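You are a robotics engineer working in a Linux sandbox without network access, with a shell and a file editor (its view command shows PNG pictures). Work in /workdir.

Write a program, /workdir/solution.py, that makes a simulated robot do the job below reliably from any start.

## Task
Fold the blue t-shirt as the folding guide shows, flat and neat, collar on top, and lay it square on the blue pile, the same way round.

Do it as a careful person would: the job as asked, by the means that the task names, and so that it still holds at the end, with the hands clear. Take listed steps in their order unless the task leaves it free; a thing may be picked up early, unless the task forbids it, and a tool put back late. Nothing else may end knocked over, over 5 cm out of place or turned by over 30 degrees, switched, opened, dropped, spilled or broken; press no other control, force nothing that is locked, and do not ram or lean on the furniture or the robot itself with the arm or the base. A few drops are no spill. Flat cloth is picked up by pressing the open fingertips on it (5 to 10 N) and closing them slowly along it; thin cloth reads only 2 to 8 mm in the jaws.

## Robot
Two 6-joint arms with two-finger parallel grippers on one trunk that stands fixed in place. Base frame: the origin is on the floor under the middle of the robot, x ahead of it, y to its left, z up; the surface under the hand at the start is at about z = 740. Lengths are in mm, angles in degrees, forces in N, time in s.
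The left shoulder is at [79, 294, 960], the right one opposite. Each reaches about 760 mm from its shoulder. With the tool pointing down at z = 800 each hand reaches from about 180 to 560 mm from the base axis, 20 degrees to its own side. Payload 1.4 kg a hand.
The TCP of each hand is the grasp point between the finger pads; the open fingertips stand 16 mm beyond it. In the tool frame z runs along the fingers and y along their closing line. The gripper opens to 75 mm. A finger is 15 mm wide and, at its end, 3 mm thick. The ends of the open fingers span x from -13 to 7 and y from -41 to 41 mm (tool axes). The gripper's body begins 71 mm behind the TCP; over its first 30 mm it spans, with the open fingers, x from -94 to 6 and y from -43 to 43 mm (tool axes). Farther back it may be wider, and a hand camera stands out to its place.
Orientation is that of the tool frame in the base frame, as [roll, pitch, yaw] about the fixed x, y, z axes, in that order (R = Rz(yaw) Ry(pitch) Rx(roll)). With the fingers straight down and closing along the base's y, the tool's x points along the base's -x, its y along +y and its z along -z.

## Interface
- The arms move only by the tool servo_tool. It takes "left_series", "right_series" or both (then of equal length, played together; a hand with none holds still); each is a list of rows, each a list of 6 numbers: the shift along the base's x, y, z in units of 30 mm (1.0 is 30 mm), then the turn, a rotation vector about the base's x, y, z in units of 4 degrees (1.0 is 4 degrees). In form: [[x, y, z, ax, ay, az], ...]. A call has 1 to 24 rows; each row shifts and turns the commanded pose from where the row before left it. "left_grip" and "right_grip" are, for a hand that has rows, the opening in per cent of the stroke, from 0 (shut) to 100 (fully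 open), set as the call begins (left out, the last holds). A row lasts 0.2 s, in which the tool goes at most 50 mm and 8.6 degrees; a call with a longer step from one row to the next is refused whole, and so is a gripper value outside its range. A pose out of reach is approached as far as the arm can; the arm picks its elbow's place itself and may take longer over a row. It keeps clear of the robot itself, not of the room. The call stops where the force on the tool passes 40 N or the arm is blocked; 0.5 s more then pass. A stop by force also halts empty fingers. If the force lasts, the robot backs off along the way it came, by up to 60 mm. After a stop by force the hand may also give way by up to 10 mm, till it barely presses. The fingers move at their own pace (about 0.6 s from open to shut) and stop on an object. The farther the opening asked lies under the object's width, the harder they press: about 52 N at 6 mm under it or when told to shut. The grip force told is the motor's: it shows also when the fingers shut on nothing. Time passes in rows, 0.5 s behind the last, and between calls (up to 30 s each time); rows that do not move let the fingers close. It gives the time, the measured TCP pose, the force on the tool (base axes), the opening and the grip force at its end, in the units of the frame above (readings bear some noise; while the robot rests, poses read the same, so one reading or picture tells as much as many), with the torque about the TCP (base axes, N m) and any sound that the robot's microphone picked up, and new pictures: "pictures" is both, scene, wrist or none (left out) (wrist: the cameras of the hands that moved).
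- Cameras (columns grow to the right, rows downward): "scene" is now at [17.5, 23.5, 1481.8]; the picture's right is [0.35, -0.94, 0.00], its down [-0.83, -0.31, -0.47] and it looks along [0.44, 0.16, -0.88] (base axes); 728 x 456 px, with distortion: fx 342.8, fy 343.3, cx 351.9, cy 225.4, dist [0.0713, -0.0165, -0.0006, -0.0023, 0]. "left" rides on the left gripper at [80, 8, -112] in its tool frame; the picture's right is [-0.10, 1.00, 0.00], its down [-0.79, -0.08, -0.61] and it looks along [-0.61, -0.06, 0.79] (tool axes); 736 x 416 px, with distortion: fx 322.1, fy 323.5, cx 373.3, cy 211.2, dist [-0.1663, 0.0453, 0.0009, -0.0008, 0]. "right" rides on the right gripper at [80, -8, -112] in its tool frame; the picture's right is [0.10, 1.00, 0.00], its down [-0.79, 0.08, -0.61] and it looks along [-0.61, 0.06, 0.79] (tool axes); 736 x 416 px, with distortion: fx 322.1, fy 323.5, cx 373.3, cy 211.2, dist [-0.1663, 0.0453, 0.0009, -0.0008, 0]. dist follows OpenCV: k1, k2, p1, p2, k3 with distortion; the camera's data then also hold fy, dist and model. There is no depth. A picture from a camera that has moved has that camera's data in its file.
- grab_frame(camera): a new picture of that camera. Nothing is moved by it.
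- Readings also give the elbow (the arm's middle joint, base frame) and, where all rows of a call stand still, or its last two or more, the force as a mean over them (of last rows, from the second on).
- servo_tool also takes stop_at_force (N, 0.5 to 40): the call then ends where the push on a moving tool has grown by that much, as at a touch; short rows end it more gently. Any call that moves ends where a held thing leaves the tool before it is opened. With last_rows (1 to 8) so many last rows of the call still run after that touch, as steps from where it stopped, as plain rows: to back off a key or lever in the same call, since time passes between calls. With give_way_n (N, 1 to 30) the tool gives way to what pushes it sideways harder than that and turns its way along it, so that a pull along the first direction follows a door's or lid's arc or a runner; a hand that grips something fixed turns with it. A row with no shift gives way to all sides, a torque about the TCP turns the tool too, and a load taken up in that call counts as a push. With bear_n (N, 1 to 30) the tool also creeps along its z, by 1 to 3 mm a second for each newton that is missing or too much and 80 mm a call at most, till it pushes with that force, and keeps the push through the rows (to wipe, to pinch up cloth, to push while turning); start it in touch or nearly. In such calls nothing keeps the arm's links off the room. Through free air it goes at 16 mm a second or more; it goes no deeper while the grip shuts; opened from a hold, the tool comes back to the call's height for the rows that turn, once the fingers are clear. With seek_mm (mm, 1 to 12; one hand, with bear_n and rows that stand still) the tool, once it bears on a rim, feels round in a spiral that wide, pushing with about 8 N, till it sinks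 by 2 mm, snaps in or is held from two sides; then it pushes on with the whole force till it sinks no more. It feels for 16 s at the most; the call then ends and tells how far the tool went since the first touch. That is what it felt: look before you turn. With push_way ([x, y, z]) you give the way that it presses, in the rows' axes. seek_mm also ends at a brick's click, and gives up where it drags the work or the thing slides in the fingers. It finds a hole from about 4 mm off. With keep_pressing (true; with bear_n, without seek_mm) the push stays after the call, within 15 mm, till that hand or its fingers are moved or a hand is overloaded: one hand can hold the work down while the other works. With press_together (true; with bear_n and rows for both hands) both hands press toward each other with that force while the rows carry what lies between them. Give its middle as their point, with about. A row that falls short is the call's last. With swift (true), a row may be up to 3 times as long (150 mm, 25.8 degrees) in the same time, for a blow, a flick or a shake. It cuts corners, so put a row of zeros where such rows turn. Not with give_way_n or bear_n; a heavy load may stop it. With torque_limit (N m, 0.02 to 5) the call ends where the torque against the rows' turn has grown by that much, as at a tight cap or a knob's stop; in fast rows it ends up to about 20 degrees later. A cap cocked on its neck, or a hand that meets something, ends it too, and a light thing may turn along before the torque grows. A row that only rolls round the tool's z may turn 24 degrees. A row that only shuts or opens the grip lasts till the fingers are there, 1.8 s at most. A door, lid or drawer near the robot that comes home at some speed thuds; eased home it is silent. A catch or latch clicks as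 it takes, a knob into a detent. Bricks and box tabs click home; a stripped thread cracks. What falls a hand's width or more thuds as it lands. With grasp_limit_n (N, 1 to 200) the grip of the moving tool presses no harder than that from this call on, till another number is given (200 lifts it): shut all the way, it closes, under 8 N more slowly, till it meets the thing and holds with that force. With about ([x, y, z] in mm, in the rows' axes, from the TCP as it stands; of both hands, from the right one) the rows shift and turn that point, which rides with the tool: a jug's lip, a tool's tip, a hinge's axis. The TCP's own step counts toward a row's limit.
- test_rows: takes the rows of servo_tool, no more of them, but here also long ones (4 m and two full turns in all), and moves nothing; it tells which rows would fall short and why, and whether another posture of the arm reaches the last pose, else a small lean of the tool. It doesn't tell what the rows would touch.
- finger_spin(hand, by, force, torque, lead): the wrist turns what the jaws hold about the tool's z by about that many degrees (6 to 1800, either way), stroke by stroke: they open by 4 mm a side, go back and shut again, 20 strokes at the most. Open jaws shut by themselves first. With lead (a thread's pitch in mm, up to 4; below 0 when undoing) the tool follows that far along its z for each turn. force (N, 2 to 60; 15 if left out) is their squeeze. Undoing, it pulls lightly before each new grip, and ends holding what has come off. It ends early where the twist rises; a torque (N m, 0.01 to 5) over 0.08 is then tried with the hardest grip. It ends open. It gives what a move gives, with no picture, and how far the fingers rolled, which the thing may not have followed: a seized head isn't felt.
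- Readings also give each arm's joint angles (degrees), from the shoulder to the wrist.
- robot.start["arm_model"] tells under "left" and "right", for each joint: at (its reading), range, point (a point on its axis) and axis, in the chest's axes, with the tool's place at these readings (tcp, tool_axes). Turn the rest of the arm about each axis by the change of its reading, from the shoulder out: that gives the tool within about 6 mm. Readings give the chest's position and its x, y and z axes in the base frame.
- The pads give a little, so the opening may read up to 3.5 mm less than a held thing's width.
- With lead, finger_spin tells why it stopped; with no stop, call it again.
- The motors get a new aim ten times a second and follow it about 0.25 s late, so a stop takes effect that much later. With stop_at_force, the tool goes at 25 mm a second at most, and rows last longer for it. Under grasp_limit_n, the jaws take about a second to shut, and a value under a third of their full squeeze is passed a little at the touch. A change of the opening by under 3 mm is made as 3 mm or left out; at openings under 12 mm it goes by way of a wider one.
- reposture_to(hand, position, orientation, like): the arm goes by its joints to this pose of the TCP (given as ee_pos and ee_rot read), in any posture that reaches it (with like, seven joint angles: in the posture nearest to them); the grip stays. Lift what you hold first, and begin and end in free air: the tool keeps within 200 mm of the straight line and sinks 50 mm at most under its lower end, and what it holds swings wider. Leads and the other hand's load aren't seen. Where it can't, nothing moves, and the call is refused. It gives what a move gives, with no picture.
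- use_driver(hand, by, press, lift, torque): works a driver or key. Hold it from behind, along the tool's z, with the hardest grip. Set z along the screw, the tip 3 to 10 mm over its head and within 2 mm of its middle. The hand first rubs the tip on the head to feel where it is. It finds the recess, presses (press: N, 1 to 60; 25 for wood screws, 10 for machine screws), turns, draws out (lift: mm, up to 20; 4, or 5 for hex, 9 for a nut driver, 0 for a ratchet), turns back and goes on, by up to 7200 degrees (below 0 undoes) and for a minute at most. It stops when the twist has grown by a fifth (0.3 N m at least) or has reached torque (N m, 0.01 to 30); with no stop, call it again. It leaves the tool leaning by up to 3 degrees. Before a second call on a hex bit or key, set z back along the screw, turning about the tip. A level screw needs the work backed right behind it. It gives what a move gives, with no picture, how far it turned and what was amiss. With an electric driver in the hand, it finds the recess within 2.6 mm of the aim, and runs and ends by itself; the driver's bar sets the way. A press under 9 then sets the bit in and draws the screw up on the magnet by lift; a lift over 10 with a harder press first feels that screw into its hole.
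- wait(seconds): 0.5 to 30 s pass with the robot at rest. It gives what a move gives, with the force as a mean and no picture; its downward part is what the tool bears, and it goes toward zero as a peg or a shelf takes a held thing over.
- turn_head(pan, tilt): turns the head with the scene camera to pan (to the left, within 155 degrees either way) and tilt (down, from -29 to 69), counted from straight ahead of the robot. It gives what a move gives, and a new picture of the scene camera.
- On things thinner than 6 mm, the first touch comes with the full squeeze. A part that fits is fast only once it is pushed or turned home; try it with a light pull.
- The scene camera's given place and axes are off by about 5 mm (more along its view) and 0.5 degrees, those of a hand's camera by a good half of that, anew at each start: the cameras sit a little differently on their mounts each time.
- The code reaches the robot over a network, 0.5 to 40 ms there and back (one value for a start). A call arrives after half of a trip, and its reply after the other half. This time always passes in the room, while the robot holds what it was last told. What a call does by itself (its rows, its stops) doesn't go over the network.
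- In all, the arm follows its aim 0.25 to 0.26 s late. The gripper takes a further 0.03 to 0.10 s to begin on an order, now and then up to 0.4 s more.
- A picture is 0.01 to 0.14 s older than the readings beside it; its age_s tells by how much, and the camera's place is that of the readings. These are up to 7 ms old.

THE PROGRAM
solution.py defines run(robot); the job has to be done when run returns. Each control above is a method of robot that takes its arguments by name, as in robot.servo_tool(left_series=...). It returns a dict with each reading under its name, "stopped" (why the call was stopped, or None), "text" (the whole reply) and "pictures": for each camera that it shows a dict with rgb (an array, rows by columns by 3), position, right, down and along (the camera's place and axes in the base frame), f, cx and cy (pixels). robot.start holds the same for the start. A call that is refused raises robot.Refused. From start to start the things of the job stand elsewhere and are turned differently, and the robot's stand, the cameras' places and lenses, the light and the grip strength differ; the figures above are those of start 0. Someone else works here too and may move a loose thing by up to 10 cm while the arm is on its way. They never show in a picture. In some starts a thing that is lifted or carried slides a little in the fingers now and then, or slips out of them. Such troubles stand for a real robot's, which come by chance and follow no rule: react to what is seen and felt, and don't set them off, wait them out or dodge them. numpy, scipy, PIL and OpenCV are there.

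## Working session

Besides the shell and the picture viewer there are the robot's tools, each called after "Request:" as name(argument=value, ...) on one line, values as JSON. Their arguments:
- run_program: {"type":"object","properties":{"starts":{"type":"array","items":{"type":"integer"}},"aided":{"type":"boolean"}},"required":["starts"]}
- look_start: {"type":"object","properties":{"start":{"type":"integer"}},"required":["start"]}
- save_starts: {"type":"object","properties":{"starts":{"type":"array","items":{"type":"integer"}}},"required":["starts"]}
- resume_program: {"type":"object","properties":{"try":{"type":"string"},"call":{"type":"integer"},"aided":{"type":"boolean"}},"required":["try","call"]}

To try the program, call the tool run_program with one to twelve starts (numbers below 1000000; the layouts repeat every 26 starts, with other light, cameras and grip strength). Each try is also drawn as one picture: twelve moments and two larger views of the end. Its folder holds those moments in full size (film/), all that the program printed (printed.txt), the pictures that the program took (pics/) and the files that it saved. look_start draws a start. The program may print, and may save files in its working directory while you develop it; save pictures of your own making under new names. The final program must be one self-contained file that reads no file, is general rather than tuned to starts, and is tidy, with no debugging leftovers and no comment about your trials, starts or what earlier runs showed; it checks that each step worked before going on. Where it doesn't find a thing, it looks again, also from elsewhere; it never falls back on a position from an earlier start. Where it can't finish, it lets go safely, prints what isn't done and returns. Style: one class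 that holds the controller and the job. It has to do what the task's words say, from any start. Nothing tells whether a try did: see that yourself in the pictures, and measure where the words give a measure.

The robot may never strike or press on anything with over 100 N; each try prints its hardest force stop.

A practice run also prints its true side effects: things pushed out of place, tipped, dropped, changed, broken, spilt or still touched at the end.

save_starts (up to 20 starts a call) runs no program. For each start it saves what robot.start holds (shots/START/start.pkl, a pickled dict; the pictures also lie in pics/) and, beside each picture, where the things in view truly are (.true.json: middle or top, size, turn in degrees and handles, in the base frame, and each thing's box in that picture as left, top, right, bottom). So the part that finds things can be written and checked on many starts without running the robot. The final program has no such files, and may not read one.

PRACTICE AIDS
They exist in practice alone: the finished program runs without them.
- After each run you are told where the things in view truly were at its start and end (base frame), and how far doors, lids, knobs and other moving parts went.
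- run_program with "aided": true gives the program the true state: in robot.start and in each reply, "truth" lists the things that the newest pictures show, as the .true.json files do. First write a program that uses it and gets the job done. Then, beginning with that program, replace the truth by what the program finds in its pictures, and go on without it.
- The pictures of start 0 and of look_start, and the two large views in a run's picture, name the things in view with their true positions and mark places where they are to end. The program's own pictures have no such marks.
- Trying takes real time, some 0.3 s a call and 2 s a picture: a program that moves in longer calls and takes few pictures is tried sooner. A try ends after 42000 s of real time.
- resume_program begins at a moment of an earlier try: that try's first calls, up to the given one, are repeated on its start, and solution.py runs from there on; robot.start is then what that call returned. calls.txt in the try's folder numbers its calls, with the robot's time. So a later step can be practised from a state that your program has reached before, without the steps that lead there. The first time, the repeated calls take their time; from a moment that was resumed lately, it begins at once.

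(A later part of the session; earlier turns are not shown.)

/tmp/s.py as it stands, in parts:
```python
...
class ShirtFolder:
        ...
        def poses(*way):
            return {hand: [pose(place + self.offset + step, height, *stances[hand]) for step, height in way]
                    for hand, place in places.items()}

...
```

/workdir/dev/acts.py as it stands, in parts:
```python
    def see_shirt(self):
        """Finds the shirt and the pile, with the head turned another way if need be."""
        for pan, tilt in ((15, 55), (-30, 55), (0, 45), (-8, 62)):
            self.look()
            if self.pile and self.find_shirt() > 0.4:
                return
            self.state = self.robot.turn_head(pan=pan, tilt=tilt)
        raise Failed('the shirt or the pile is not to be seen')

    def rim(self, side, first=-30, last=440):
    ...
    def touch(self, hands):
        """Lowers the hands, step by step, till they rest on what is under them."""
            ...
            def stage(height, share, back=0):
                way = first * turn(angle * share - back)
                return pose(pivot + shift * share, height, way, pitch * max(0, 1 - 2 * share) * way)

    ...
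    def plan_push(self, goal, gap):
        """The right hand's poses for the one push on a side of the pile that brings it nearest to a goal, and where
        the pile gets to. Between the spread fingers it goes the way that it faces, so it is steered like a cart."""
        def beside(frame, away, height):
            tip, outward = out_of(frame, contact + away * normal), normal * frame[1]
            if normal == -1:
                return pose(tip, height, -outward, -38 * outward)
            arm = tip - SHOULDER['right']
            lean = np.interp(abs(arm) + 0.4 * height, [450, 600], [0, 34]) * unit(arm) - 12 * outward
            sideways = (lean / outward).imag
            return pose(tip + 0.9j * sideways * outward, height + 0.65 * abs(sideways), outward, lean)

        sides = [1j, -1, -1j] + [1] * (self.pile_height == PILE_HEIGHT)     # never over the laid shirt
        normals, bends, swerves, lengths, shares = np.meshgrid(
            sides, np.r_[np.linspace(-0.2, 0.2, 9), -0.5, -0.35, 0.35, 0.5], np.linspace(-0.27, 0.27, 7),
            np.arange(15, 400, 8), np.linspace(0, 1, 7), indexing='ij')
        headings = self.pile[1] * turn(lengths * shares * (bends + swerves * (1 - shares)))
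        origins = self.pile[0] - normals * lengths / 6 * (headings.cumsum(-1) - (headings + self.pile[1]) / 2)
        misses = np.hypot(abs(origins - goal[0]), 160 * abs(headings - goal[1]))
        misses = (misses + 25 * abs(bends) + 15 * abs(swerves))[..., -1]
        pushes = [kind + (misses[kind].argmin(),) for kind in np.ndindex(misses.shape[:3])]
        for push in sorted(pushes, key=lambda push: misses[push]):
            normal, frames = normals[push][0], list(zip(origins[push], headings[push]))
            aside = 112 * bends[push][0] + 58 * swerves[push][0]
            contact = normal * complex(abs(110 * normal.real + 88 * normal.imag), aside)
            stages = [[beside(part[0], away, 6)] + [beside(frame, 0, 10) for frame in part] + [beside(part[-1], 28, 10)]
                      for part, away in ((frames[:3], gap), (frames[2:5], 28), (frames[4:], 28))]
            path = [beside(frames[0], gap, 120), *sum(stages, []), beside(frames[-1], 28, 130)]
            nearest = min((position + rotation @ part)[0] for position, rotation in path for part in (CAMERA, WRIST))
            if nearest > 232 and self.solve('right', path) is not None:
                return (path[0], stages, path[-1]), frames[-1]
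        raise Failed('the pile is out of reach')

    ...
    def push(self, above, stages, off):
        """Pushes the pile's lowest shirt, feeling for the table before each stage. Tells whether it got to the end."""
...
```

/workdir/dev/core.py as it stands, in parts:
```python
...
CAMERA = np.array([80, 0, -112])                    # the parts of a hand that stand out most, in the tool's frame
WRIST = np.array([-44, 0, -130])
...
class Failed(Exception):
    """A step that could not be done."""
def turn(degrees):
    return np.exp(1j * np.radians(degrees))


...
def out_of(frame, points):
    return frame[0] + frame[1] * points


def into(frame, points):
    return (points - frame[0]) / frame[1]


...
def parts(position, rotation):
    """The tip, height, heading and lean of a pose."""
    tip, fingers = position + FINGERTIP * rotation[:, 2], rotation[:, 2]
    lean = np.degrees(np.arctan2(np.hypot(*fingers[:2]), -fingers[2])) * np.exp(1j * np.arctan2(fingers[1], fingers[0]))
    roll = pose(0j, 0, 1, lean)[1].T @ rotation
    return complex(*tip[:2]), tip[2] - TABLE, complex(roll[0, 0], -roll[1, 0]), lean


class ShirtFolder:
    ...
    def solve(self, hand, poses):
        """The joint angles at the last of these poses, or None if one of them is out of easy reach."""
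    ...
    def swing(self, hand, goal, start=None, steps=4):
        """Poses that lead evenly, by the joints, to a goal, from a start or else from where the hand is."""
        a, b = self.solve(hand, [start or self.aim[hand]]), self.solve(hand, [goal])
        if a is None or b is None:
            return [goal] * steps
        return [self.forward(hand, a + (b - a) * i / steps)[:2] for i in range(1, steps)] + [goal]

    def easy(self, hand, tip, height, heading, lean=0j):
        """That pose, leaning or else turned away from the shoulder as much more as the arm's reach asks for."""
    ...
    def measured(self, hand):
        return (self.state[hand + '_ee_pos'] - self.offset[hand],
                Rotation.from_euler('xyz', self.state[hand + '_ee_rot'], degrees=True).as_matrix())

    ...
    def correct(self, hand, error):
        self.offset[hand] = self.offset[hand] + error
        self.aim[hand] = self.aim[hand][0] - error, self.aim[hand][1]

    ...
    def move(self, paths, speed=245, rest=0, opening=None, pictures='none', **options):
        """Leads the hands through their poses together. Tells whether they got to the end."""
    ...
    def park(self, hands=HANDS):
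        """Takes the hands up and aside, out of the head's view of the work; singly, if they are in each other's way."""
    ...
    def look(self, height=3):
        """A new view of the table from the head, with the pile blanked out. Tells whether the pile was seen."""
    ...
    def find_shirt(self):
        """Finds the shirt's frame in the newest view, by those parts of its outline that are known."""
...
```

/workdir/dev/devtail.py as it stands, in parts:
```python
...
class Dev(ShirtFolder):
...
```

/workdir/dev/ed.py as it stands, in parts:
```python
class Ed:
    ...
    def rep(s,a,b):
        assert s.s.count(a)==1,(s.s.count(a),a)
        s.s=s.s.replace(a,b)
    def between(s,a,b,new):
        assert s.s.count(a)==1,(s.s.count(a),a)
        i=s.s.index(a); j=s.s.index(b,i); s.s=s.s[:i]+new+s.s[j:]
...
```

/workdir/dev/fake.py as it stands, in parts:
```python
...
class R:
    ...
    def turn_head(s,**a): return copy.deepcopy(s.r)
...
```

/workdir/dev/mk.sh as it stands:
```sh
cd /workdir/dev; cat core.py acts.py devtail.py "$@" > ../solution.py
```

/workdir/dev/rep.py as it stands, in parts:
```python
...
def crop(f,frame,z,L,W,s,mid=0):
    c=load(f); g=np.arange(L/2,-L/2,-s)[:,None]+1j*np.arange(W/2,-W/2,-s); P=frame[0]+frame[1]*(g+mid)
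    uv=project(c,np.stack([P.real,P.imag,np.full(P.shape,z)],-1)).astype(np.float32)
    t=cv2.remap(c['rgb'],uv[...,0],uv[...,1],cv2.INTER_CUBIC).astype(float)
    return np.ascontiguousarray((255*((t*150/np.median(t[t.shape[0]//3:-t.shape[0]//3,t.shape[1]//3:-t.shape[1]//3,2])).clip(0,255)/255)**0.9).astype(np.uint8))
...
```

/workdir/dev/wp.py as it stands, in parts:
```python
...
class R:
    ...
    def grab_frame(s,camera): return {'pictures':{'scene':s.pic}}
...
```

```bash
cd /workdir/dev; cat devtail.py | head -60; cat p9.py; python3 -c "
from PIL import Image
import glob
f=glob.glob('/workdir/runs/111_start958/film/*155s.png')[0]
im=Image.open(f); print(im.size); w,h=im.size
im.crop((int(w*0.45),int(h*0.15),int(w*0.9),int(h*0.65))).resize((1100,770),Image.BICUBIC).save('/tmp/a.png')"
```

```text
import os, sys, time, pickle
ARM={'left': {'at': [30.26, 14.54, 0.0, 94.37, 71.42, 90.22, 29.86], 'range': [[-148.0, 173.0], [-88.0, 118.0], [0.0, 0.0], [2.0, 175.0], [-88.0, 88.0], [2.0, 178.0], [-118.0, 118.0]], 'point': [[60.0, 300.0, -40.9], [77.3, 289.9, 0.0], [77.3, 289.9, 0.0], [134.5, 256.5, 255.5], [351.5, 129.9, 232.9], [385.3, 110.2, 158.7], [351.0, 130.3, 123.6]], 'axis': [[0.0, 0.0, -1.0], [0.504, 0.8637, 0.0], [0.0, 0.0, 0.0], [0.504, 0.8637, 0.0], [0.504, 0.8637, 0.0], [0.8637, -0.504, -0.0057], [0.003, -0.0062, 1.0]], 'slides': [False, False, False, False, False, False, False], 'tcp': [306.6, 131.5, -7.2], 'tool_axes': [[-1.0, 0.0071, 0.003], [0.0071, 1.0, 0.0062], [-0.003, 0.0062, -1.0]]}, 'right': {'at': [16.27, 13.65, 0.0, 95.47, 70.62, 89.68, 15.95], 'range': [[-148.0, 173.0], [-88.0, 118.0], [0.0, 0.0], [2.0, 175.0], [-88.0, 88.0], [2.0, 178.0], [-118.0, 118.0]], 'point': [[60.0, -300.0, -40.9], [79.2, -294.4, 0.0], [79.2, -294.4, 0.0], [139.0, -276.9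, 256.5], [380.1, -206.5, 233.0], [418.3, -195.4, 159.2], [380.5, -206.2, 123.7]], 'axis': [[0.0, 0.0, 1.0], [-0.2802, 0.9599, 0.0], [0.0, 0.0, 0.0], [-0.2802, 0.9599, 0.0], [-0.2802, 0.9599, 0.0], [-0.9599, -0.2802, -0.0046], [0.0029, 0.0066, -1.0]], 'slides': [False, False, False, False, False, False, False], 'tcp': [336.9, -205.6, -7.4], 'tool_axes': [[-1.0, -0.0056, -0.0029], [-0.0057, 1.0, 0.0066], [0.0029, 0.0066, -1.0]]}}
class Dev(ShirtFolder):
    shots={}
    def __init__(s,robot):
        robot.start.setdefault('arm_model',ARM); robot.start.setdefault('chest position',[0,0,960])
        super().__init__(robot); s.T0=time.time(); s.f=open('log.txt','w'); s.n=0
        s.start=int(os.getcwd().split('start')[-1].split('_')[0]) if 'start' in os.getcwd() else -1; s.v=s.start//26; s.k=int(os.path.basename(os.getcwd())[:3]) if os.path.basename(os.getcwd())[:3].isdigit() else 0
        class P:
            Refused=robot.Refused
            def __getattr__(_,name):
                def call(**a):
                    r=getattr(robot,name)(**a); s.n+=1
                    if name=='grab_frame' and r.get('truth'):
                        T=r['truth']; t=[x for x in T if x['name']=='blue t-shirt']
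                        s.note(s.n,'look',{k:v for k,v in (t[0] if t else {}).items() if k in('centre','top_z','corners','own_corners','neck')},'PILE',[(x['centre'][:2],x['yaw']) for x in T if x['name'].startswith('folded')])
                    return r
                return call
        s.robot=P()
        for name in ('draw_near','fold_corner','fold_sleeve','fold_hem','turn_round','shift_pile','lay_on_pile'):
            def wrap(*a,name=name,f=getattr(s,name)):
                s.note('STAGE',name,'call',s.n,'real %.0f'%(time.time()-s.T0))
                pickle.dump({k:getattr(s,k) for k in ('offset','aim','shirt','packet','pile','home','pile_height','halves','uppermost')},open('state_%03d.pkl'%s.n,'wb'))
                return f(*a)
            setattr(s,name,wrap)
    def note(s,*a): print(*a,file=s.f,flush=True)
    def profile(s,side):
        r=s.rim(side); return [int(r.imag[abs(r.real-u)<3].max(initial=0)) for u in (10,50,100,150,200,250,300,350,400)]
    def fr(s,f): return '%d,%d %.0fdeg'%(f[0].real,f[0].imag,np.angle(f[1],deg=True)) if f else None
    def look(s,*a): r=super().look(*a); s.note('pile',s.fr(s.pile),r); return r
    def find_shirt(s):
        r=super().find_shirt(); s.note('shirt',s.fr(s.shirt),round(r,2),s.shirt and (s.profile(1),s.profile(-1))); return r
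    def see_packet(s,h): super().see_packet(h); s.note('packet',s.fr(s.packet.frame),np.round(s.packet.size))
    def collar_miss(s,b): r=super().collar_miss(b); s.note('pile',s.fr(s.pile),'MISS',np.round(r)); return r
    def see_strip(s,f,h):
        c=super().see_strip(f,h)
        if h>10:
            d=c.imag[abs(c.real+15)<25]; s.note('HEM left %.1f skew %.1f'%((d.max(initial=0)+d.min(initial=0))/2,sum(k*c.real[k*c.imag>45].min(initial=0) for k in (1,-1))))
        return c
    def probe(s,half,length):
        for a,l in s.probes:
            way=s.laying(length,-72,a,l); s.carry(half,way); s.note('PROBE',a,l); s.collar_miss(); s.carry(half,way[-2::-1])
    probes=()
    def put_pile_back(s):
        if s.side_view and s.pile_height>PILE_HEIGHT:
            s.side_view=False; h=-1j*s.pile[1]; g=s.easy('left',out_of(s.pile,160j),52,h,45*h)
            s.move({'left':s.swing('left',g)},opening=75,pictures='wrist'); s.park(['left'])
        super().put_pile_back()
    side_view=False
    def push(s,*p): r=super().push(*p); s.note('FELT',s.offset['right'].round(1),r); return r
    def pat(s):
        for x in (-85,-40):
            P=s.abreast(62,[(out_of(s.pile,x),s.pile[1],h,10) for h in (140,84)])
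            if s.move({h:s.swing(h,P[h][0])+P[h][1:] for h in HANDS},opening=40) and s.touch(HANDS): s.stay(HANDS,8)
            s.move({h:P[h][:1] for h in HANDS})
        s.park(); s.note('PATTED'); s.look()
    def plan_push(s,g,gap): r=super().plan_push(g,gap); s.note('plan',s.fr(r[1]),'goal',s.fr(g)); return r
    def locate(s,h,*a):
        r=super().locate(h,*a); s.note('locate',h,r[0],round(r[1],2),'offset',s.offset[h].round(1)); return r
    def move(s,paths,**k):
def run(robot):
    b=Dev(robot)
    def show():
        p,R=b.measured('right'); t=parts(p,R)
        print(np.round(t[0]),'low finger %.1f'%(t[1]-38*abs(R[2,1])),'tilt %.2f'%R[2,1],'aim z %.1f'%b.aim['right'][0][2],'z %.1f'%p[2],b.state['right_ft_force'],b.state['right_wrist_torque'])
    show()
    for i in range(10):
        b.move({'right':[b.shifted('right',rise=-2.5)]},pictures='wrist' if i==0 else 'none'); show()
        if b.state['right_ft_force'][2]>24: break
(640, 400)
```

View /tmp/a.png

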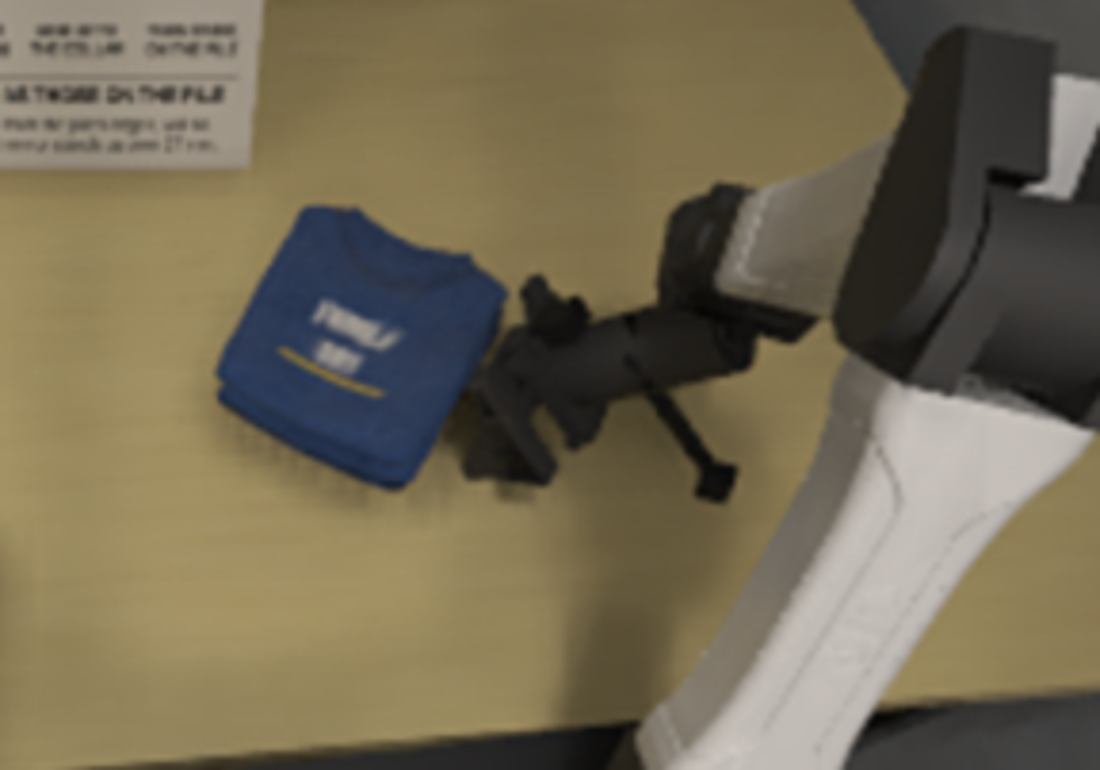

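```bash
cd /workdir/dev; sed -n 60,100p devtail.py; for f in p5.py p6.py p7.py p8.py; do echo "== $f"; cat $f | cut -c1-200 | head -30; done; for s in 964 967; do awk '{t=$2; printf "%s%.1f ", ($4=="grab_frame"?"\nG":""), t-p; p=t}' ../runs/111_start$s/calls.txt | tail -12 | awk 'NF>3'; done
```

```text
    def move(s,paths,**k):
        tag=sys._getframe(1).f_code.co_name
        if tag in('stay','press','carry'): tag=sys._getframe(2).f_code.co_name+'.'+tag
        if tag in s.shots: k['pictures']=s.shots[tag]
        ok=super().move(paths,**k); r=s.state
        for h in paths:
            p,R=s.measured(h)
            s.note(s.n,tag,h[0],'t',r['time_s'],p.round(1),'off',(p-paths[h][-1][0]).round(1),'F',r[h+'_ft_force'],'cop',s.cop(h),'w',r[h+'_gripper_width'],(r['stopped'] or '')[:110],r.get('sound') or '')
        for l in r['text'].split('\n'):
            if 'short' in l: s.note('   !',l)
        return ok
    def cop(s,h):
        p,R=s.measured(h); F=np.array(s.state[h+'_ft_force']); T=1000*np.array(s.state[h+'_wrist_torque'])-np.cross(16*R[:,2],F)
        return round(float((R.T@T)[0]/(R.T@F)[2])) if F[2]>4 else '-'
def inspect(b):
    Q=b.pile
    for back in (10,40,70):
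        g=pose(out_of(Q,-back+0j),215,Q[1],(back-50)/2*Q[1])
        if b.solve('right',[g]) is not None: break
    b.move({'right':b.swing('right',g)},opening=75,pictures='wrist')
def restore(b,f):
    d=pickle.load(open('/workdir/runs/'+f,'rb'))
    for k,v in d.items(): setattr(b,k,v)
    b.n=int(f[-7:-4])
== p5.py
def run(robot):
    b=Dev(robot); b.probes=[(),((20,0),),(),((0,10),),((-20,0),),((0,-10),)][b.start%6]; b.run(); b.note('UPPERMOST',np.round(b.uppermost[0]),round(np.angle(b.uppermost[1],deg=True)))
    if b.pile_height>PILE_HEIGHT: inspect(b)
== p6.py
def run(robot):
    b=Dev(robot); b.park()
    robot.turn_head(pan=10,tilt=40)
    for x,h,lean in ((560,170,45),(600,140,50),(620,120,55),(630,100,60)):
        g=pose(x+125j,h,turn(-11),lean*turn(-11))
        if b.solve('left',[g]) is not None: b.move({'left':b.swing('left',g)},pictures='wrist')
== p7.py
def run(robot):
    b=Dev(robot); b.note('STAGE lay_on_pile'); b.robot.grab_frame(camera='scene'); r=b.robot.grab_frame(camera='scene')
    print([x for x in r['truth'] if x['name']=='blue t-shirt'])
== p8.py
def run(robot):
    b=Dev(robot); b.look(); b.see_packet(-1)
    try: b.lay_on_pile()
    except Failed as e: print(e)
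G0.0 2.4 1.7 0.8 0.8 2.7 0.7 0.8 0.7 0.7 0.8 2.3 0.7 0.8 0.7 0.7 0.7 2.4 1.7 2.9 
G0.1 4.6 0.8 0.8 0.7 0.8 0.8 0.7 0.7 1.4 1.0 2.9 3.0 3.7 
G0.0 1.5 0.7 5.5 1.7 
G0.5 4.7 1.8 0.7 0.7 0.7 3.0 0.7 0.7 0.8 0.7 0.7 2.8 0.7 0.7 0.8 0.7 0.7 2.8 1.7 3.9 
G0.0 3.4 0.7 0.8 0.7 0.8 0.7 0.8 0.7 3.3 3.1 
G0.1 2.2 1.7 0.7 0.8 0.7 0.7 2.5 0.8 0.7 0.7 0.7 2.4 0.7 0.7 0.7 0.8 0.7 2.3 1.7 2.4 
G0.1 4.6 0.8 0.7 0.8 0.7 0.7 0.7 0.8 1.9 1.2 2.8 3.1 3.5 
G0.0 1.9 0.7 4.8 
G0.6 3.9 1.8 0.7 0.7 2.5 0.8 0.7 0.7 0.7 0.8 2.4 0.7 0.9 0.7 0.8 0.7 2.3 1.7 4.8 
```

```bash
cd /workdir/dev; for s in 964 967; do echo $s; awk '{t=$2; printf "%s%.1f ", ($4=="grab_frame"?"\nG"$1":":""), t-p; p=t}' ../runs/111_start$s/calls.txt | tail -15 | head -6; done; cat ft.py; grep -h -B1 -A0 "FELT.*False" ../runs/110_*/log.txt | cut -c1-140; for d in ../runs/110_*; do echo -n "${d##*start} "; grep "^plan\|^FELT" -A1 $d/log.txt | grep "^plan\|^pile" | sed 's/ goal.*//; s/deg//; s/True//' | tr '\n' ' '; echo; done
```

```text
964
G98:0.0 1.0 1.1 4.2 
G102:0.0 4.3 0.7 0.8 0.7 0.8 0.7 5.4 1.0 2.7 
G112:0.1 2.2 1.8 0.7 0.7 0.8 3.0 0.7 2.8 
G121:0.0 2.4 1.7 0.8 0.8 2.7 0.7 0.8 0.7 0.7 0.8 2.3 0.7 0.8 0.7 0.7 0.7 2.4 1.7 2.9 
G141:0.1 
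G142:0.1 4.6 0.8 0.8 0.7 0.8 0.8 0.7 0.7 1.4 1.0 2.9 3.0 3.7 
967
G102:0.0 3.9 
G104:0.0 1.6 0.7 4.2 
G108:0.0 4.3 0.7 0.7 0.7 0.7 0.8 0.7 5.3 1.0 2.8 
G119:0.0 3.4 0.7 0.8 0.7 0.8 0.7 0.8 0.7 3.3 3.1 
G130:0.1 2.2 1.7 0.7 0.8 0.7 0.7 2.5 0.8 0.7 0.7 0.7 2.4 0.7 0.7 0.7 0.8 0.7 2.3 1.7 2.4 
G151:0.0 
import sys,glob,re,numpy as np
V=lambda l:[np.array(list(map(float,m.replace(',',' ').split()))) for m in re.findall(r'\[(.*?)\]',l)[:3]]
rows=[]
for d in sorted(glob.glob('/workdir/runs/*')):
    if int(d.split('/')[-1][:3])<int(sys.argv[1]): continue
    try: T=open(d+'/log.txt').read()
    except Exception: continue
    for blk in re.findall(r'\nplan .*?\nFELT[^\n]*',T,re.S):
        L=[l for l in blk.split('\n') if re.match(r'\d+ (push|touch) r',l)]; I=[i for i,l in enumerate(L) if ' push ' in l]
        if len(I)<5: continue
        p0=V(L[I[1]]); t1=V(L[I[2]-1]); e1=V(L[I[2]]); p1=V(L[I[3]]); t2=V(L[I[4]-1]); e2=V(L[I[4]])
        sag=V(L[0])[1][2]
        f1=t1[0][2]-(p0[0][2]-p0[1][2]+sag)+6; f2=t2[0][2]-(p1[0][2]-p1[1][2]+sag)+6
        rows.append((np.sign(e2[0][1]-p0[0][1]),e1[0][2]-t2[0][2],'%s %d,%d>%d,%d>%d,%d sag %.0f felt %.0f %.0f end1 %.0f'%(d[-3:],*p0[0][:2],*p1[0][:2],*e2[0][:2],sag,f1,f2,e1[0][2]-t2[0][2])))
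for s in (1,-1):
    R=sorted(r for r in rows if r[0]==s); print(s,len(R),np.round([r[1] for r in R]))
    for r in R[:3]+R[-4:]: print('  ',r[2])
900 plan 316,-197 -4 plan 324,-458 11 
903 
923 plan 417,-215 7 plan 463,-497 7 
932 plan 456,-188 16 plan 486,-189 16 plan 457,-410 -7 plan 427,-192 8 plan 427,-430 -32 plan 435,-415 -37 
938 plan 433,-200 13 plan 483,-476 3 
941 plan 434,-196 9 plan 497,-412 22 
942 plan 437,-202 12 plan 473,-478 -5 
944 plan 384,-182 3 plan 382,-473 -28 
946 plan 318,-205 -9 plan 310,-363 -0 
949 plan 412,-202 8 plan 465,-476 9 
952 plan 317,-198 -4 plan 325,-474 10 
953 plan 326,-198 -2 plan 331,-284 7 
```

```bash
cd /workdir/dev; cat > /tmp/q.py <<'E'
import sys; sys.path.insert(0,'/workdir/dev')
from wp import S,R,np
fr=lambda f:'%d,%d %d'%(f[0].real,f[0].imag,round(np.angle(f[1],deg=True)))
f=S.ShirtFolder(R())
for p,g in (((476-436j,S.turn(-36)),(426-200j,S.turn(7))),((463-433j,S.turn(-35)),(413-200j,S.turn(4))),((560-287j,S.turn(-48)),(426-400j,S.turn(7))),((560-287j,S.turn(-48)),(426-200j,S.turn(7)))):
    f.pile=p; poses,end=f.plan_push(g,54)
    print(fr(p),'->',fr(end),[fr((t[0],t[2])) for t in [S.parts(*q) for st in poses[1] for q in st[1:-1]]], S.into(p,S.parts(*poses[1][0][1])[0]))
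E
python3 /tmp/q.py
```

```text
476,-436 -36 -> 467,-184 17 ['456,-530 -126', '513,-495 -107', '547,-444 -93', '547,-444 -93', '561,-391 -82', '560,-341 -75', '560,-341 -75', '549,-296 -72', '533,-256 -73'] (40.27639150089646-88.00000000000004j)
463,-433 -35 -> 455,-188 16 ['443,-526 -125', '497,-492 -107', '529,-443 -93', '529,-443 -93', '543,-392 -82', '543,-344 -76', '543,-344 -76', '533,-300 -73', '518,-261 -74'] (38.06000000000001-88.00000000000006j)
560,-287 -48 -> 597,-314 -25 ['444,-242 -48', '447,-256 -44', '451,-269 -40', '451,-269 -40', '455,-282 -36', '460,-295 -32', '460,-295 -32', '467,-308 -28', '474,-319 -24'] (-110.00000000000001-56.000000000000014j)
560,-287 -48 -> 570,-298 -48 ['486,-205 -48', '488,-207 -48', '489,-208 -48', '489,-208 -48', '491,-210 -48', '493,-212 -48', '493,-212 -48', '494,-214 -48', '496,-216 -48'] (-110.00000000000006-1.0560723147213398e-14j)
```

```bash
cd /workdir/dev; cat > p10.py <<'E'
def run(robot):
    b=Dev(robot); b.park(); robot.turn_head(pan=-8,tilt=62)
    def true():
        T=[x for x in robot.grab_frame(camera='scene')['truth'] if x['name'].startswith('folded')]
        x=min(T,key=lambda x:x['centre'][2]); return complex(*x['centre'][:2]),turn(x['yaw']+90)
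    arms=[(40,70,95),(55,85,105),(-50,-80,-100)][b.v%3]
    P=true()
    for a,n in zip(arms,(-1j,1j,-1j)):
        def at(away,h):
            o=n*P[1]; return b.easy('right',out_of(P,a+n*(88+away)),h,o,-12*o)
        b.correct('right',-b.offset['right'])
        if b.move({'right':b.swing('right',at(35,120))+[at(35,10)]},opening=0) and b.touch(['right']):
            b.correct('right',[0,0,parts(*b.measured('right'))[1]])
            b.move({'right':[at(35,9),at(-45,9)]},speed=110)
            tip=parts(*b.measured('right'))[0]
            b.move({'right':[at(-15,9),at(-15,120)]},speed=110)
        b.park(['right']); Q=true()
        print('arm',a,n,'tip',np.round(into(P,tip)),np.round(into(Q,tip)),'moved',np.round(into(P,Q[0])),'turn %.0f'%np.angle(Q[1]/P[1],deg=True)); P=Q
E
sh mk.sh p10.py; python3 -c "
for l in (15,16,19): print([l+26*v for v in (3,4,5)])"
```

```text
[93, 119, 145]
[94, 120, 146]
[97, 123, 149]
```

Request:
run_program(starts=[93,119,145,94,120,123], aided=true)

```text
start 93: the program ran to its end; ended at 43 s after 30 calls; force stops 0; side effects: none; picture: runs/112_start93/film.png
truly, at the start (base frame, mm): blue t-shirt middle [448.0, 32.0, 742.0], its own corners (two of the hem, then the upper outer ends) [[259.0, -182.0, 742.0], [184.0, 142.0, 742.0], [502.0, 304.0, 743.0], [616.0, -188.0, 743.0]], the middle of its top edge [645.0, 78.0, 742.0], 100% lying open; folded blue t-shirt middle [306.0, -451.0, 792.0], turned -93.0 degrees; folded blue t-shirt middle [309.0, -460.0, 771.0], turned -92.0 degrees; folded blue t-shirt middle [314.0, -456.0, 750.0], turned -94.0 degrees
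truly, at the end (base frame, mm): blue t-shirt middle [448.0, 32.0, 742.0], its own corners (two of the hem, then the upper outer ends) [[259.0, -182.0, 742.0], [184.0, 142.0, 742.0], [502.0, 304.0, 743.0], [616.0, -188.0, 743.0]], the middle of its top edge [645.0, 78.0, 742.0], 100% lying open; folded blue t-shirt middle [282.0, -421.0, 792.0], turned -82.0 degrees; folded blue t-shirt middle [291.0, -425.0, 771.0], turned -82.0 degrees; folded blue t-shirt middle [297.0, -425.0, 750.0], turned -86.0 degrees
arm 40 (-0-1j) tip (40-47j) (15-105j) moved (-3+50j) turn 16
arm 70 1j tip (71+42j) (65+104j) moved (-20-40j) turn -16
arm 95 (-0-1j) tip (97-45j) (94-83j) moved (-8+24j) turn 8

start 119: the program ran to its end; ended at 44 s after 32 calls; force stops 0; side effects: none; picture: runs/112_start119/film.png
truly, at the start (base frame, mm): blue t-shirt middle [448.0, 32.0, 742.0], its own corners (two of the hem, then the upper outer ends) [[259.0, -182.0, 742.0], [184.0, 142.0, 742.0], [502.0, 304.0, 743.0], [616.0, -188.0, 743.0]], the middle of its top edge [645.0, 78.0, 742.0], 100% lying open; folded blue t-shirt middle [306.0, -451.0, 792.0], turned -93.0 degrees; folded blue t-shirt middle [309.0, -460.0, 771.0], turned -92.0 degrees; folded blue t-shirt middle [314.0, -456.0, 750.0], turned -94.0 degrees; folding guide middle [777.0, -96.0, 873.0], turned -90.0 degrees
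truly, at the end (base frame, mm): blue t-shirt middle [448.0, 32.0, 742.0], its own corners (two of the hem, then the upper outer ends) [[259.0, -182.0, 742.0], [184.0, 142.0, 742.0], [502.0, 304.0, 743.0], [616.0, -188.0, 743.0]], the middle of its top edge [645.0, 78.0, 742.0], 100% lying open; folded blue t-shirt middle [285.0, -436.0, 792.0], turned -80.0 degrees; folded blue t-shirt middle [296.0, -436.0, 771.0], turned -80.0 degrees; folded blue t-shirt middle [301.0, -431.0, 750.0], turned -83.0 degrees
arm 55 (-0-1j) tip (55-48j) (28-105j) moved (-2+45j) turn 17
arm 85 1j tip (86+45j) (85+93j) moved (-16-29j) turn -11
arm 105 (-0-1j) tip (106-45j) (105-66j) moved (-5+12j) turn 5

start 145: the program ran to its end; ended at 41 s after 29 calls; force stops 0; side effects: none; picture: runs/112_start145/film.png
truly, at the start (base frame, mm): blue t-shirt middle [448.0, 32.0, 742.0], its own corners (two of the hem, then the upper outer ends) [[259.0, -182.0, 742.0], [184.0, 142.0, 742.0], [502.0, 304.0, 743.0], [616.0, -188.0, 743.0]], the middle of its top edge [645.0, 78.0, 742.0], 100% lying open; folded blue t-shirt middle [306.0, -451.0, 792.0], turned -93.0 degrees; folded blue t-shirt middle [309.0, -460.0, 771.0], turned -92.0 degrees; folded blue t-shirt middle [314.0, -456.0, 750.0], turned -94.0 degrees; folding guide middle [777.0, -96.0, 873.0], turned -90.0 degrees
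truly, at the end (base frame, mm): blue t-shirt middle [448.0, 32.0, 742.0], its own corners (two of the hem, then the upper outer ends) [[259.0, -182.0, 742.0], [184.0, 142.0, 742.0], [502.0, 304.0, 743.0], [616.0, -188.0, 743.0]], the middle of its top edge [645.0, 78.0, 742.0], 100% lying open; folded blue t-shirt middle [325.0, -409.0, 792.0], turned -110.0 degrees; folded blue t-shirt middle [325.0, -416.0, 771.0], turned -109.0 degrees; folded blue t-shirt middle [329.0, -415.0, 750.0], turned -110.0 degrees
arm -50 (-0-1j) tip (-52-45j) (-33-100j) moved (6+43j) turn -15
arm -80 1j tip (-82+46j) (-68+96j) moved (11-26j) turn 17
arm -100 (-0-1j) tip (-101-45j) (-77-100j) moved (3+27j) turn -18

start 94: the program ran to its end; ended at 45 s after 30 calls; force stops 0; side effects: none; picture: runs/112_start94/film.png
truly, at the start (base frame, mm): blue t-shirt middle [464.0, 58.0, 742.0], its own corners (two of the hem, then the upper outer ends) [[225.0, -100.0, 742.0], [238.0, 233.0, 742.0], [588.0, 305.0, 743.0], [568.0, -199.0, 743.0]], the middle of its top edge [666.0, 50.0, 742.0], 100% lying open; folded blue t-shirt middle [330.0, -466.0, 792.0], turned -81.0 degrees; folded blue t-shirt middle [336.0, -467.0, 771.0], turned -80.0 degrees; folded blue t-shirt middle [341.0, -461.0, 750.0], turned -83.0 degrees
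truly, at the end (base frame, mm): blue t-shirt middle [464.0, 58.0, 742.0], its own corners (two of the hem, then the upper outer ends) [[225.0, -100.0, 742.0], [238.0, 233.0, 742.0], [588.0, 305.0, 743.0], [568.0, -199.0, 743.0]], the middle of its top edge [666.0, 50.0, 742.0], 100% lying open; folded blue t-shirt middle [310.0, -430.0, 792.0], turned -66.0 degrees; folded blue t-shirt middle [316.0, -439.0, 771.0], turned -65.0 degrees; folded blue t-shirt middle [319.0, -432.0, 750.0], turned -68.0 degrees
arm 40 (-0-1j) tip (42-46j) (12-109j) moved (-15+48j) turn 25
arm 70 1j tip (72+44j) (38+97j) moved (-1-30j) turn -23
arm 95 (-0-1j) tip (98-43j) (97-79j) moved (-14+11j) turn 13

start 120: the program ran to its end; ended at 43 s after 28 calls; force stops 0; side effects: none; picture: runs/112_start120/film.png
truly, at the start (base frame, mm): blue t-shirt middle [464.0, 58.0, 742.0], its own corners (two of the hem, then the upper outer ends) [[225.0, -100.0, 742.0], [238.0, 233.0, 742.0], [588.0, 305.0, 743.0], [568.0, -199.0, 743.0]], the middle of its top edge [666.0, 50.0, 742.0], 100% lying open; folded blue t-shirt middle [330.0, -466.0, 792.0], turned -81.0 degrees; folded blue t-shirt middle [336.0, -467.0, 771.0], turned -80.0 degrees; folded blue t-shirt middle [341.0, -461.0, 750.0], turned -83.0 degrees
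truly, at the end (base frame, mm): blue t-shirt middle [464.0, 58.0, 742.0], its own corners (two of the hem, then the upper outer ends) [[225.0, -100.0, 742.0], [238.0, 233.0, 742.0], [588.0, 305.0, 743.0], [568.0, -199.0, 743.0]], the middle of its top edge [666.0, 50.0, 742.0], 100% lying open; folded blue t-shirt middle [309.0, -449.0, 792.0], turned -66.0 degrees; folded blue t-shirt middle [314.0, -458.0, 771.0], turned -65.0 degrees; folded blue t-shirt middle [317.0, -450.0, 750.0], turned -67.0 degrees
arm 55 (-0-1j) tip (56-45j) (24-108j) moved (-14+41j) turn 27
arm 85 1j tip (87+44j) (71+101j) moved (-13-28j) turn -19
arm 105 (-0-1j) tip (104-46j) (105-67j) moved (-9+5j) turn 8

start 123: the program ran to its end; ended at 47 s after 31 calls; force stops 0; side effects: none; picture: runs/112_start123/film.png
truly, at the start (base frame, mm): blue t-shirt middle [444.0, -82.0, 742.0], its own corners (two of the hem, then the upper outer ends) [[209.0, -244.0, 742.0], [215.0, 89.0, 742.0], [563.0, 168.0, 743.0], [553.0, -337.0, 743.0]], the middle of its top edge [646.0, -86.0, 742.0], 100% lying open; folded blue t-shirt middle [329.0, -523.0, 792.0], turned -119.0 degrees; folded blue t-shirt middle [327.0, -528.0, 771.0], turned -118.0 degrees; folded blue t-shirt middle [334.0, -524.0, 750.0], turned -121.0 degrees
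truly, at the end (base frame, mm): blue t-shirt middle [444.0, -82.0, 742.0], its own corners (two of the hem, then the upper outer ends) [[209.0, -244.0, 742.0], [215.0, 89.0, 742.0], [563.0, 168.0, 743.0], [553.0, -337.0, 743.0]], the middle of its top edge [646.0, -86.0, 742.0], 100% lying open; folded blue t-shirt middle [309.0, -501.0, 792.0], turned -114.0 degrees; folded blue t-shirt middle [312.0, -512.0, 771.0], turned -114.0 degrees; folded blue t-shirt middle [319.0, -508.0, 750.0], turned -117.0 degrees
arm 55 (-0-1j) tip (56-46j) (33-83j) moved (2+26j) turn 15
arm 85 1j tip (87+42j) (91+93j) moved (-26-22j) turn -16
arm 105 (-0-1j) tip (108-46j) (106-64j) moved (-4+8j) turn 5
```

```bash
cd /workdir/dev; cat > ft.py <<'E'
"""ft.py dirs: per push: at each stage the free force, the number of touch steps and the sink till the touch"""
import sys,glob,re,numpy as np
V=lambda l:[np.array(list(map(float,m.replace(',',' ').split()))) for m in re.findall(r'\[(.*?)\]',l)[:3]]
for d in sys.argv[1:]:
    T=open(d+'/log.txt').read()
    for blk in re.findall(r'\nplan [^\n]*\n\d+ push.*?\nFELT[^\n]*',T,re.S):
        L=[l for l in blk.split('\n') if re.match(r'\d+ (push|touch) r',l)]; I=[i for i,l in enumerate(L) if ' push ' in l]+[len(L)]; o=[]
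        for k in (1,3,5):
            if k+1<len(I):
                a=V(L[I[k]]); t=V(L[I[k+1]-1]); e=V(L[min(I[k+1],len(L)-1)])
                o.append('%4d,%4d F%4.1f n%d sink%3d Fend%4.1f'%(*a[0][:2],a[2][2],I[k+1]-I[k]-1,a[0][2]-t[0][2],e[2][2]))
        print(d[-3:],' | '.join(o),blk.split()[-1])
E
python3 ft.py ../runs/110_*
```

```text
900  346,-603 F 1.1 n3 sink  2 Fend 0.9 |  323,-492 F 0.7 n4 sink  6 Fend-0.8 |  309,-405 F 1.3 n3 sink  6 Fend 0.9 True
900  308, -35 F 0.8 n6 sink 11 Fend 1.5 |  296,-154 F 0.7 n2 sink  4 Fend 0.5 |  292,-248 F 0.8 n2 sink  3 Fend-1.9 True
923  503,-634 F 0.7 n2 sink  3 Fend-0.9 |  488,-515 F 0.5 n4 sink  8 Fend 0.8 |  463,-425 F 0.6 n3 sink  4 Fend 0.1 True
923  413, -75 F 0.7 n3 sink  4 Fend 1.0 |  428,-191 F 1.3 n4 sink  8 Fend 0.5 |  439,-283 F 0.4 n4 sink  9 Fend-1.6 True
932  410,-573 F 0.9 n2 sink  3 Fend-0.5 |  527,-475 F 0.4 n5 sink  9 Fend-0.7 |  552,-374 F 0.5 n4 sink  7 Fend 1.1 True
932  474, -27 F 0.9 n4 sink  6 Fend 0.2 |  534,-140 F 1.0 n3 sink  6 Fend-0.5 |  531,-224 F 0.9 n5 sink  7 Fend 0.8 True
932  450,-558 F 0.9 n4 sink  8 Fend 1.0 |  502,-453 F 0.8 n5 sink  7 Fend-0.3 |  498,-374 F 0.6 n4 sink  5 Fend 0.9 True
932  424, -47 F 1.4 n4 sink  4 Fend 0.9 |  433,-154 F-0.4 n3 sink  5 Fend 1.0 |  462,-235 F 1.1 n4 sink  5 Fend 0.3 True
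932  338,-546 F 1.5 n2 sink  2 Fend 0.3 |  357,-521 F 0.4 n4 sink  6 Fend 0.5 |  361,-516 F 0.5 n4 sink  6 Fend 0.4 True
938  499,-619 F 0.6 n3 sink  7 Fend-0.3 |  508,-499 F 0.8 n5 sink  9 Fend 0.6 |  493,-408 F 0.3 n5 sink  7 Fend 0.1 True
938  396, -61 F 2.5 n3 sink  5 Fend 1.1 |  437,-173 F 0.5 n4 sink  8 Fend 0.8 |  463,-264 F 1.3 n4 sink  6 Fend 0.2 True
941  544,-543 F 1.7 n3 sink  7 Fend 0.9 |  498,-458 F 0.9 n4 sink  6 Fend 0.7 |  470,-389 F 0.2 n4 sink  6 Fend 0.8 True
941  407, -58 F 0.8 n3 sink  4 Fend 1.1 |  419,-155 F 0.4 n4 sink  8 Fend 0.4 |  433,-231 F 0.7 n3 sink  6 Fend-1.2 True
942  501,-626 F 0.5 n2 sink  3 Fend 1.1 |  511,-500 F 1.3 n4 sink  7 Fend 0.4 |  497,-405 F 1.2 n5 sink  6 Fend 0.8 True
942  440, -39 F-0.1 n4 sink  5 Fend 0.4 |  467,-159 F 0.2 n4 sink  7 Fend 1.1 |  484,-256 F 1.6 n4 sink  7 Fend 0.4 True
944  349,-621 F 1.0 n2 sink  2 Fend 1.1 |  441,-500 F 1.2 n5 sink  8 Fend 1.1 |  449,-393 F 0.0 n3 sink  7 Fend-0.5 True
944  399, -31 F 1.2 n4 sink  8 Fend 1.1 |  400,-156 F 1.5 n4 sink  7 Fend 0.1 |  422,-258 F 0.7 n3 sink  7 Fend 1.0 True
946  270,-508 F 1.1 n3 sink  6 Fend 0.7 |  258,-426 F 0.7 n3 sink  8 Fend 1.5 |  264,-373 F 0.7 n3 sink  7 Fend 1.1 True
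946  338, -51 F-0.1 n3 sink  5 Fend-0.3 |  319,-134 F 1.6 n3 sink  7 Fend 0.6 |  310,-189 F 2.1 n3 sink  7 Fend 1.2 True
949  507,-613 F-0.2 n2 sink  2 Fend 1.0 |  489,-499 F 1.0 n3 sink  6 Fend 0.7 |  465,-411 F 1.0 n4 sink  7 Fend 0.3 True
949  399, -51 F 0.7 n2 sink  2 Fend 0.3 |  419,-170 F 0.8 n4 sink  8 Fend 1.1 |  433,-266 F 1.6 n5 sink  9 Fend-0.1 True
952  347,-619 F 0.8 n3 sink  1 Fend 2.2 |  322,-504 F 1.3 n4 sink  7 Fend 0.9 |  307,-411 F 0.4 n3 sink  6 Fend-0.4 True
952  310, -43 F-0.3 n5 sink 11 Fend 1.4 |  296,-163 F 0.1 n3 sink  4 Fend 0.6 |  291,-259 F 1.4 n2 sink  4 Fend-0.1 True
953  333,-431 F 1.0 n3 sink  5 Fend 0.7 |  322,-376 F 0.6 n3 sink  5 Fend 0.9 |  315,-347 F 1.1 n3 sink  6 Fend 1.1 True
953  327, -51 F 1.4 n4 sink  6 Fend 1.2 |  324,-107 F 0.6 n3 sink  6 Fend 0.2 |  317,-136 F 1.2 n4 sink  7 Fend 0.7 True
```

```bash
cd /workdir/dev; cat > /tmp/e.py <<'E'
from ed import Ed
with Ed('acts.py') as e:
    e.rep('''    def see_shirt(self):
        """Finds the shirt and the pile, with the head turned another way if need be."""
        for pan, tilt in ((15, 55), (-30, 55), (0, 45), (-8, 62)):
            self.look()
            if self.pile and self.find_shirt() > 0.4:
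                return
            self.state = self.robot.turn_head(pan=pan, tilt=tilt)
        raise Failed('the shirt or the pile is not to be seen')
''','''    def look_for(self, thing, found):
        """Looks till a thing is found, with the head turned another way if need be."""
        for pan, tilt in ((-30, 55), (15, 55), (0, 45), (-8, 62)):
            if found(self.look()):
                return
            self.state = self.robot.turn_head(pan=pan, tilt=tilt)
        raise Failed(thing + ' is not to be seen')

    def see_shirt(self):
        self.look_for('the shirt or the pile', lambda _: self.pile and self.find_shirt() > 0.4)
''')
    e.rep('''        def beside(frame, away, height):
            tip, outward = out_of(frame, contact + away * normal), normal * frame[1]
''','''        def beside(frame, away, height):
            tip = out_of(frame, normal * (abs(110 * normal.real + 88 * normal.imag) + away))
            outward = normal * frame[1]
''')
    e.rep('''        sides = [1j, -1, -1j] + [1]''','''        def stage(frames, away):
            bend = np.angle(frames[-1][1] / frames[0][1], deg=True) / abs(frames[-1][0] - frames[0][0])
            aside = 1j * np.clip(75 * bend, -20, 20)                        # farther out a finger would slip off
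            return [beside(frames[0], away + aside, 120), beside(frames[0], away + aside, 6),
                    *[beside(frame, aside, 10) for frame in frames],
                    beside(frames[-1], 28 + aside, 10), beside(frames[-1], 28 + aside, 130)]

        sides = [1j, -1, -1j] + [1]''')
    e.between('''            aside = 112 * bends[push][0]''','''        raise Failed('the pile is out of reach')''','''            stages = [stage(frames[:3], gap), stage(frames[2:5], 28), stage(frames[4:], 28)]
            path = stages[0][:-1] + stages[1][1:-1] + stages[2][1:]
            nearest = min((position + rotation @ part)[0] for position, rotation in path for part in (CAMERA, WRIST))
            if nearest > 232 and self.solve('right', path) is not None:
                return stages, frames[2::2]
''')
E
cat ed.py
```

```text
class Ed:
    def __init__(s,f): s.f='/workdir/dev/'+f; s.s=open(s.f).read()
    def rep(s,a,b):
        assert s.s.count(a)==1,(s.s.count(a),a)
        s.s=s.s.replace(a,b)
    def between(s,a,b,new):
        assert s.s.count(a)==1,(s.s.count(a),a)
        i=s.s.index(a); j=s.s.index(b,i); s.s=s.s[:i]+new+s.s[j:]
    def __enter__(s): return s
    def __exit__(s,t,*a):
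        if t is None: open(s.f,'w').write(s.s)
```

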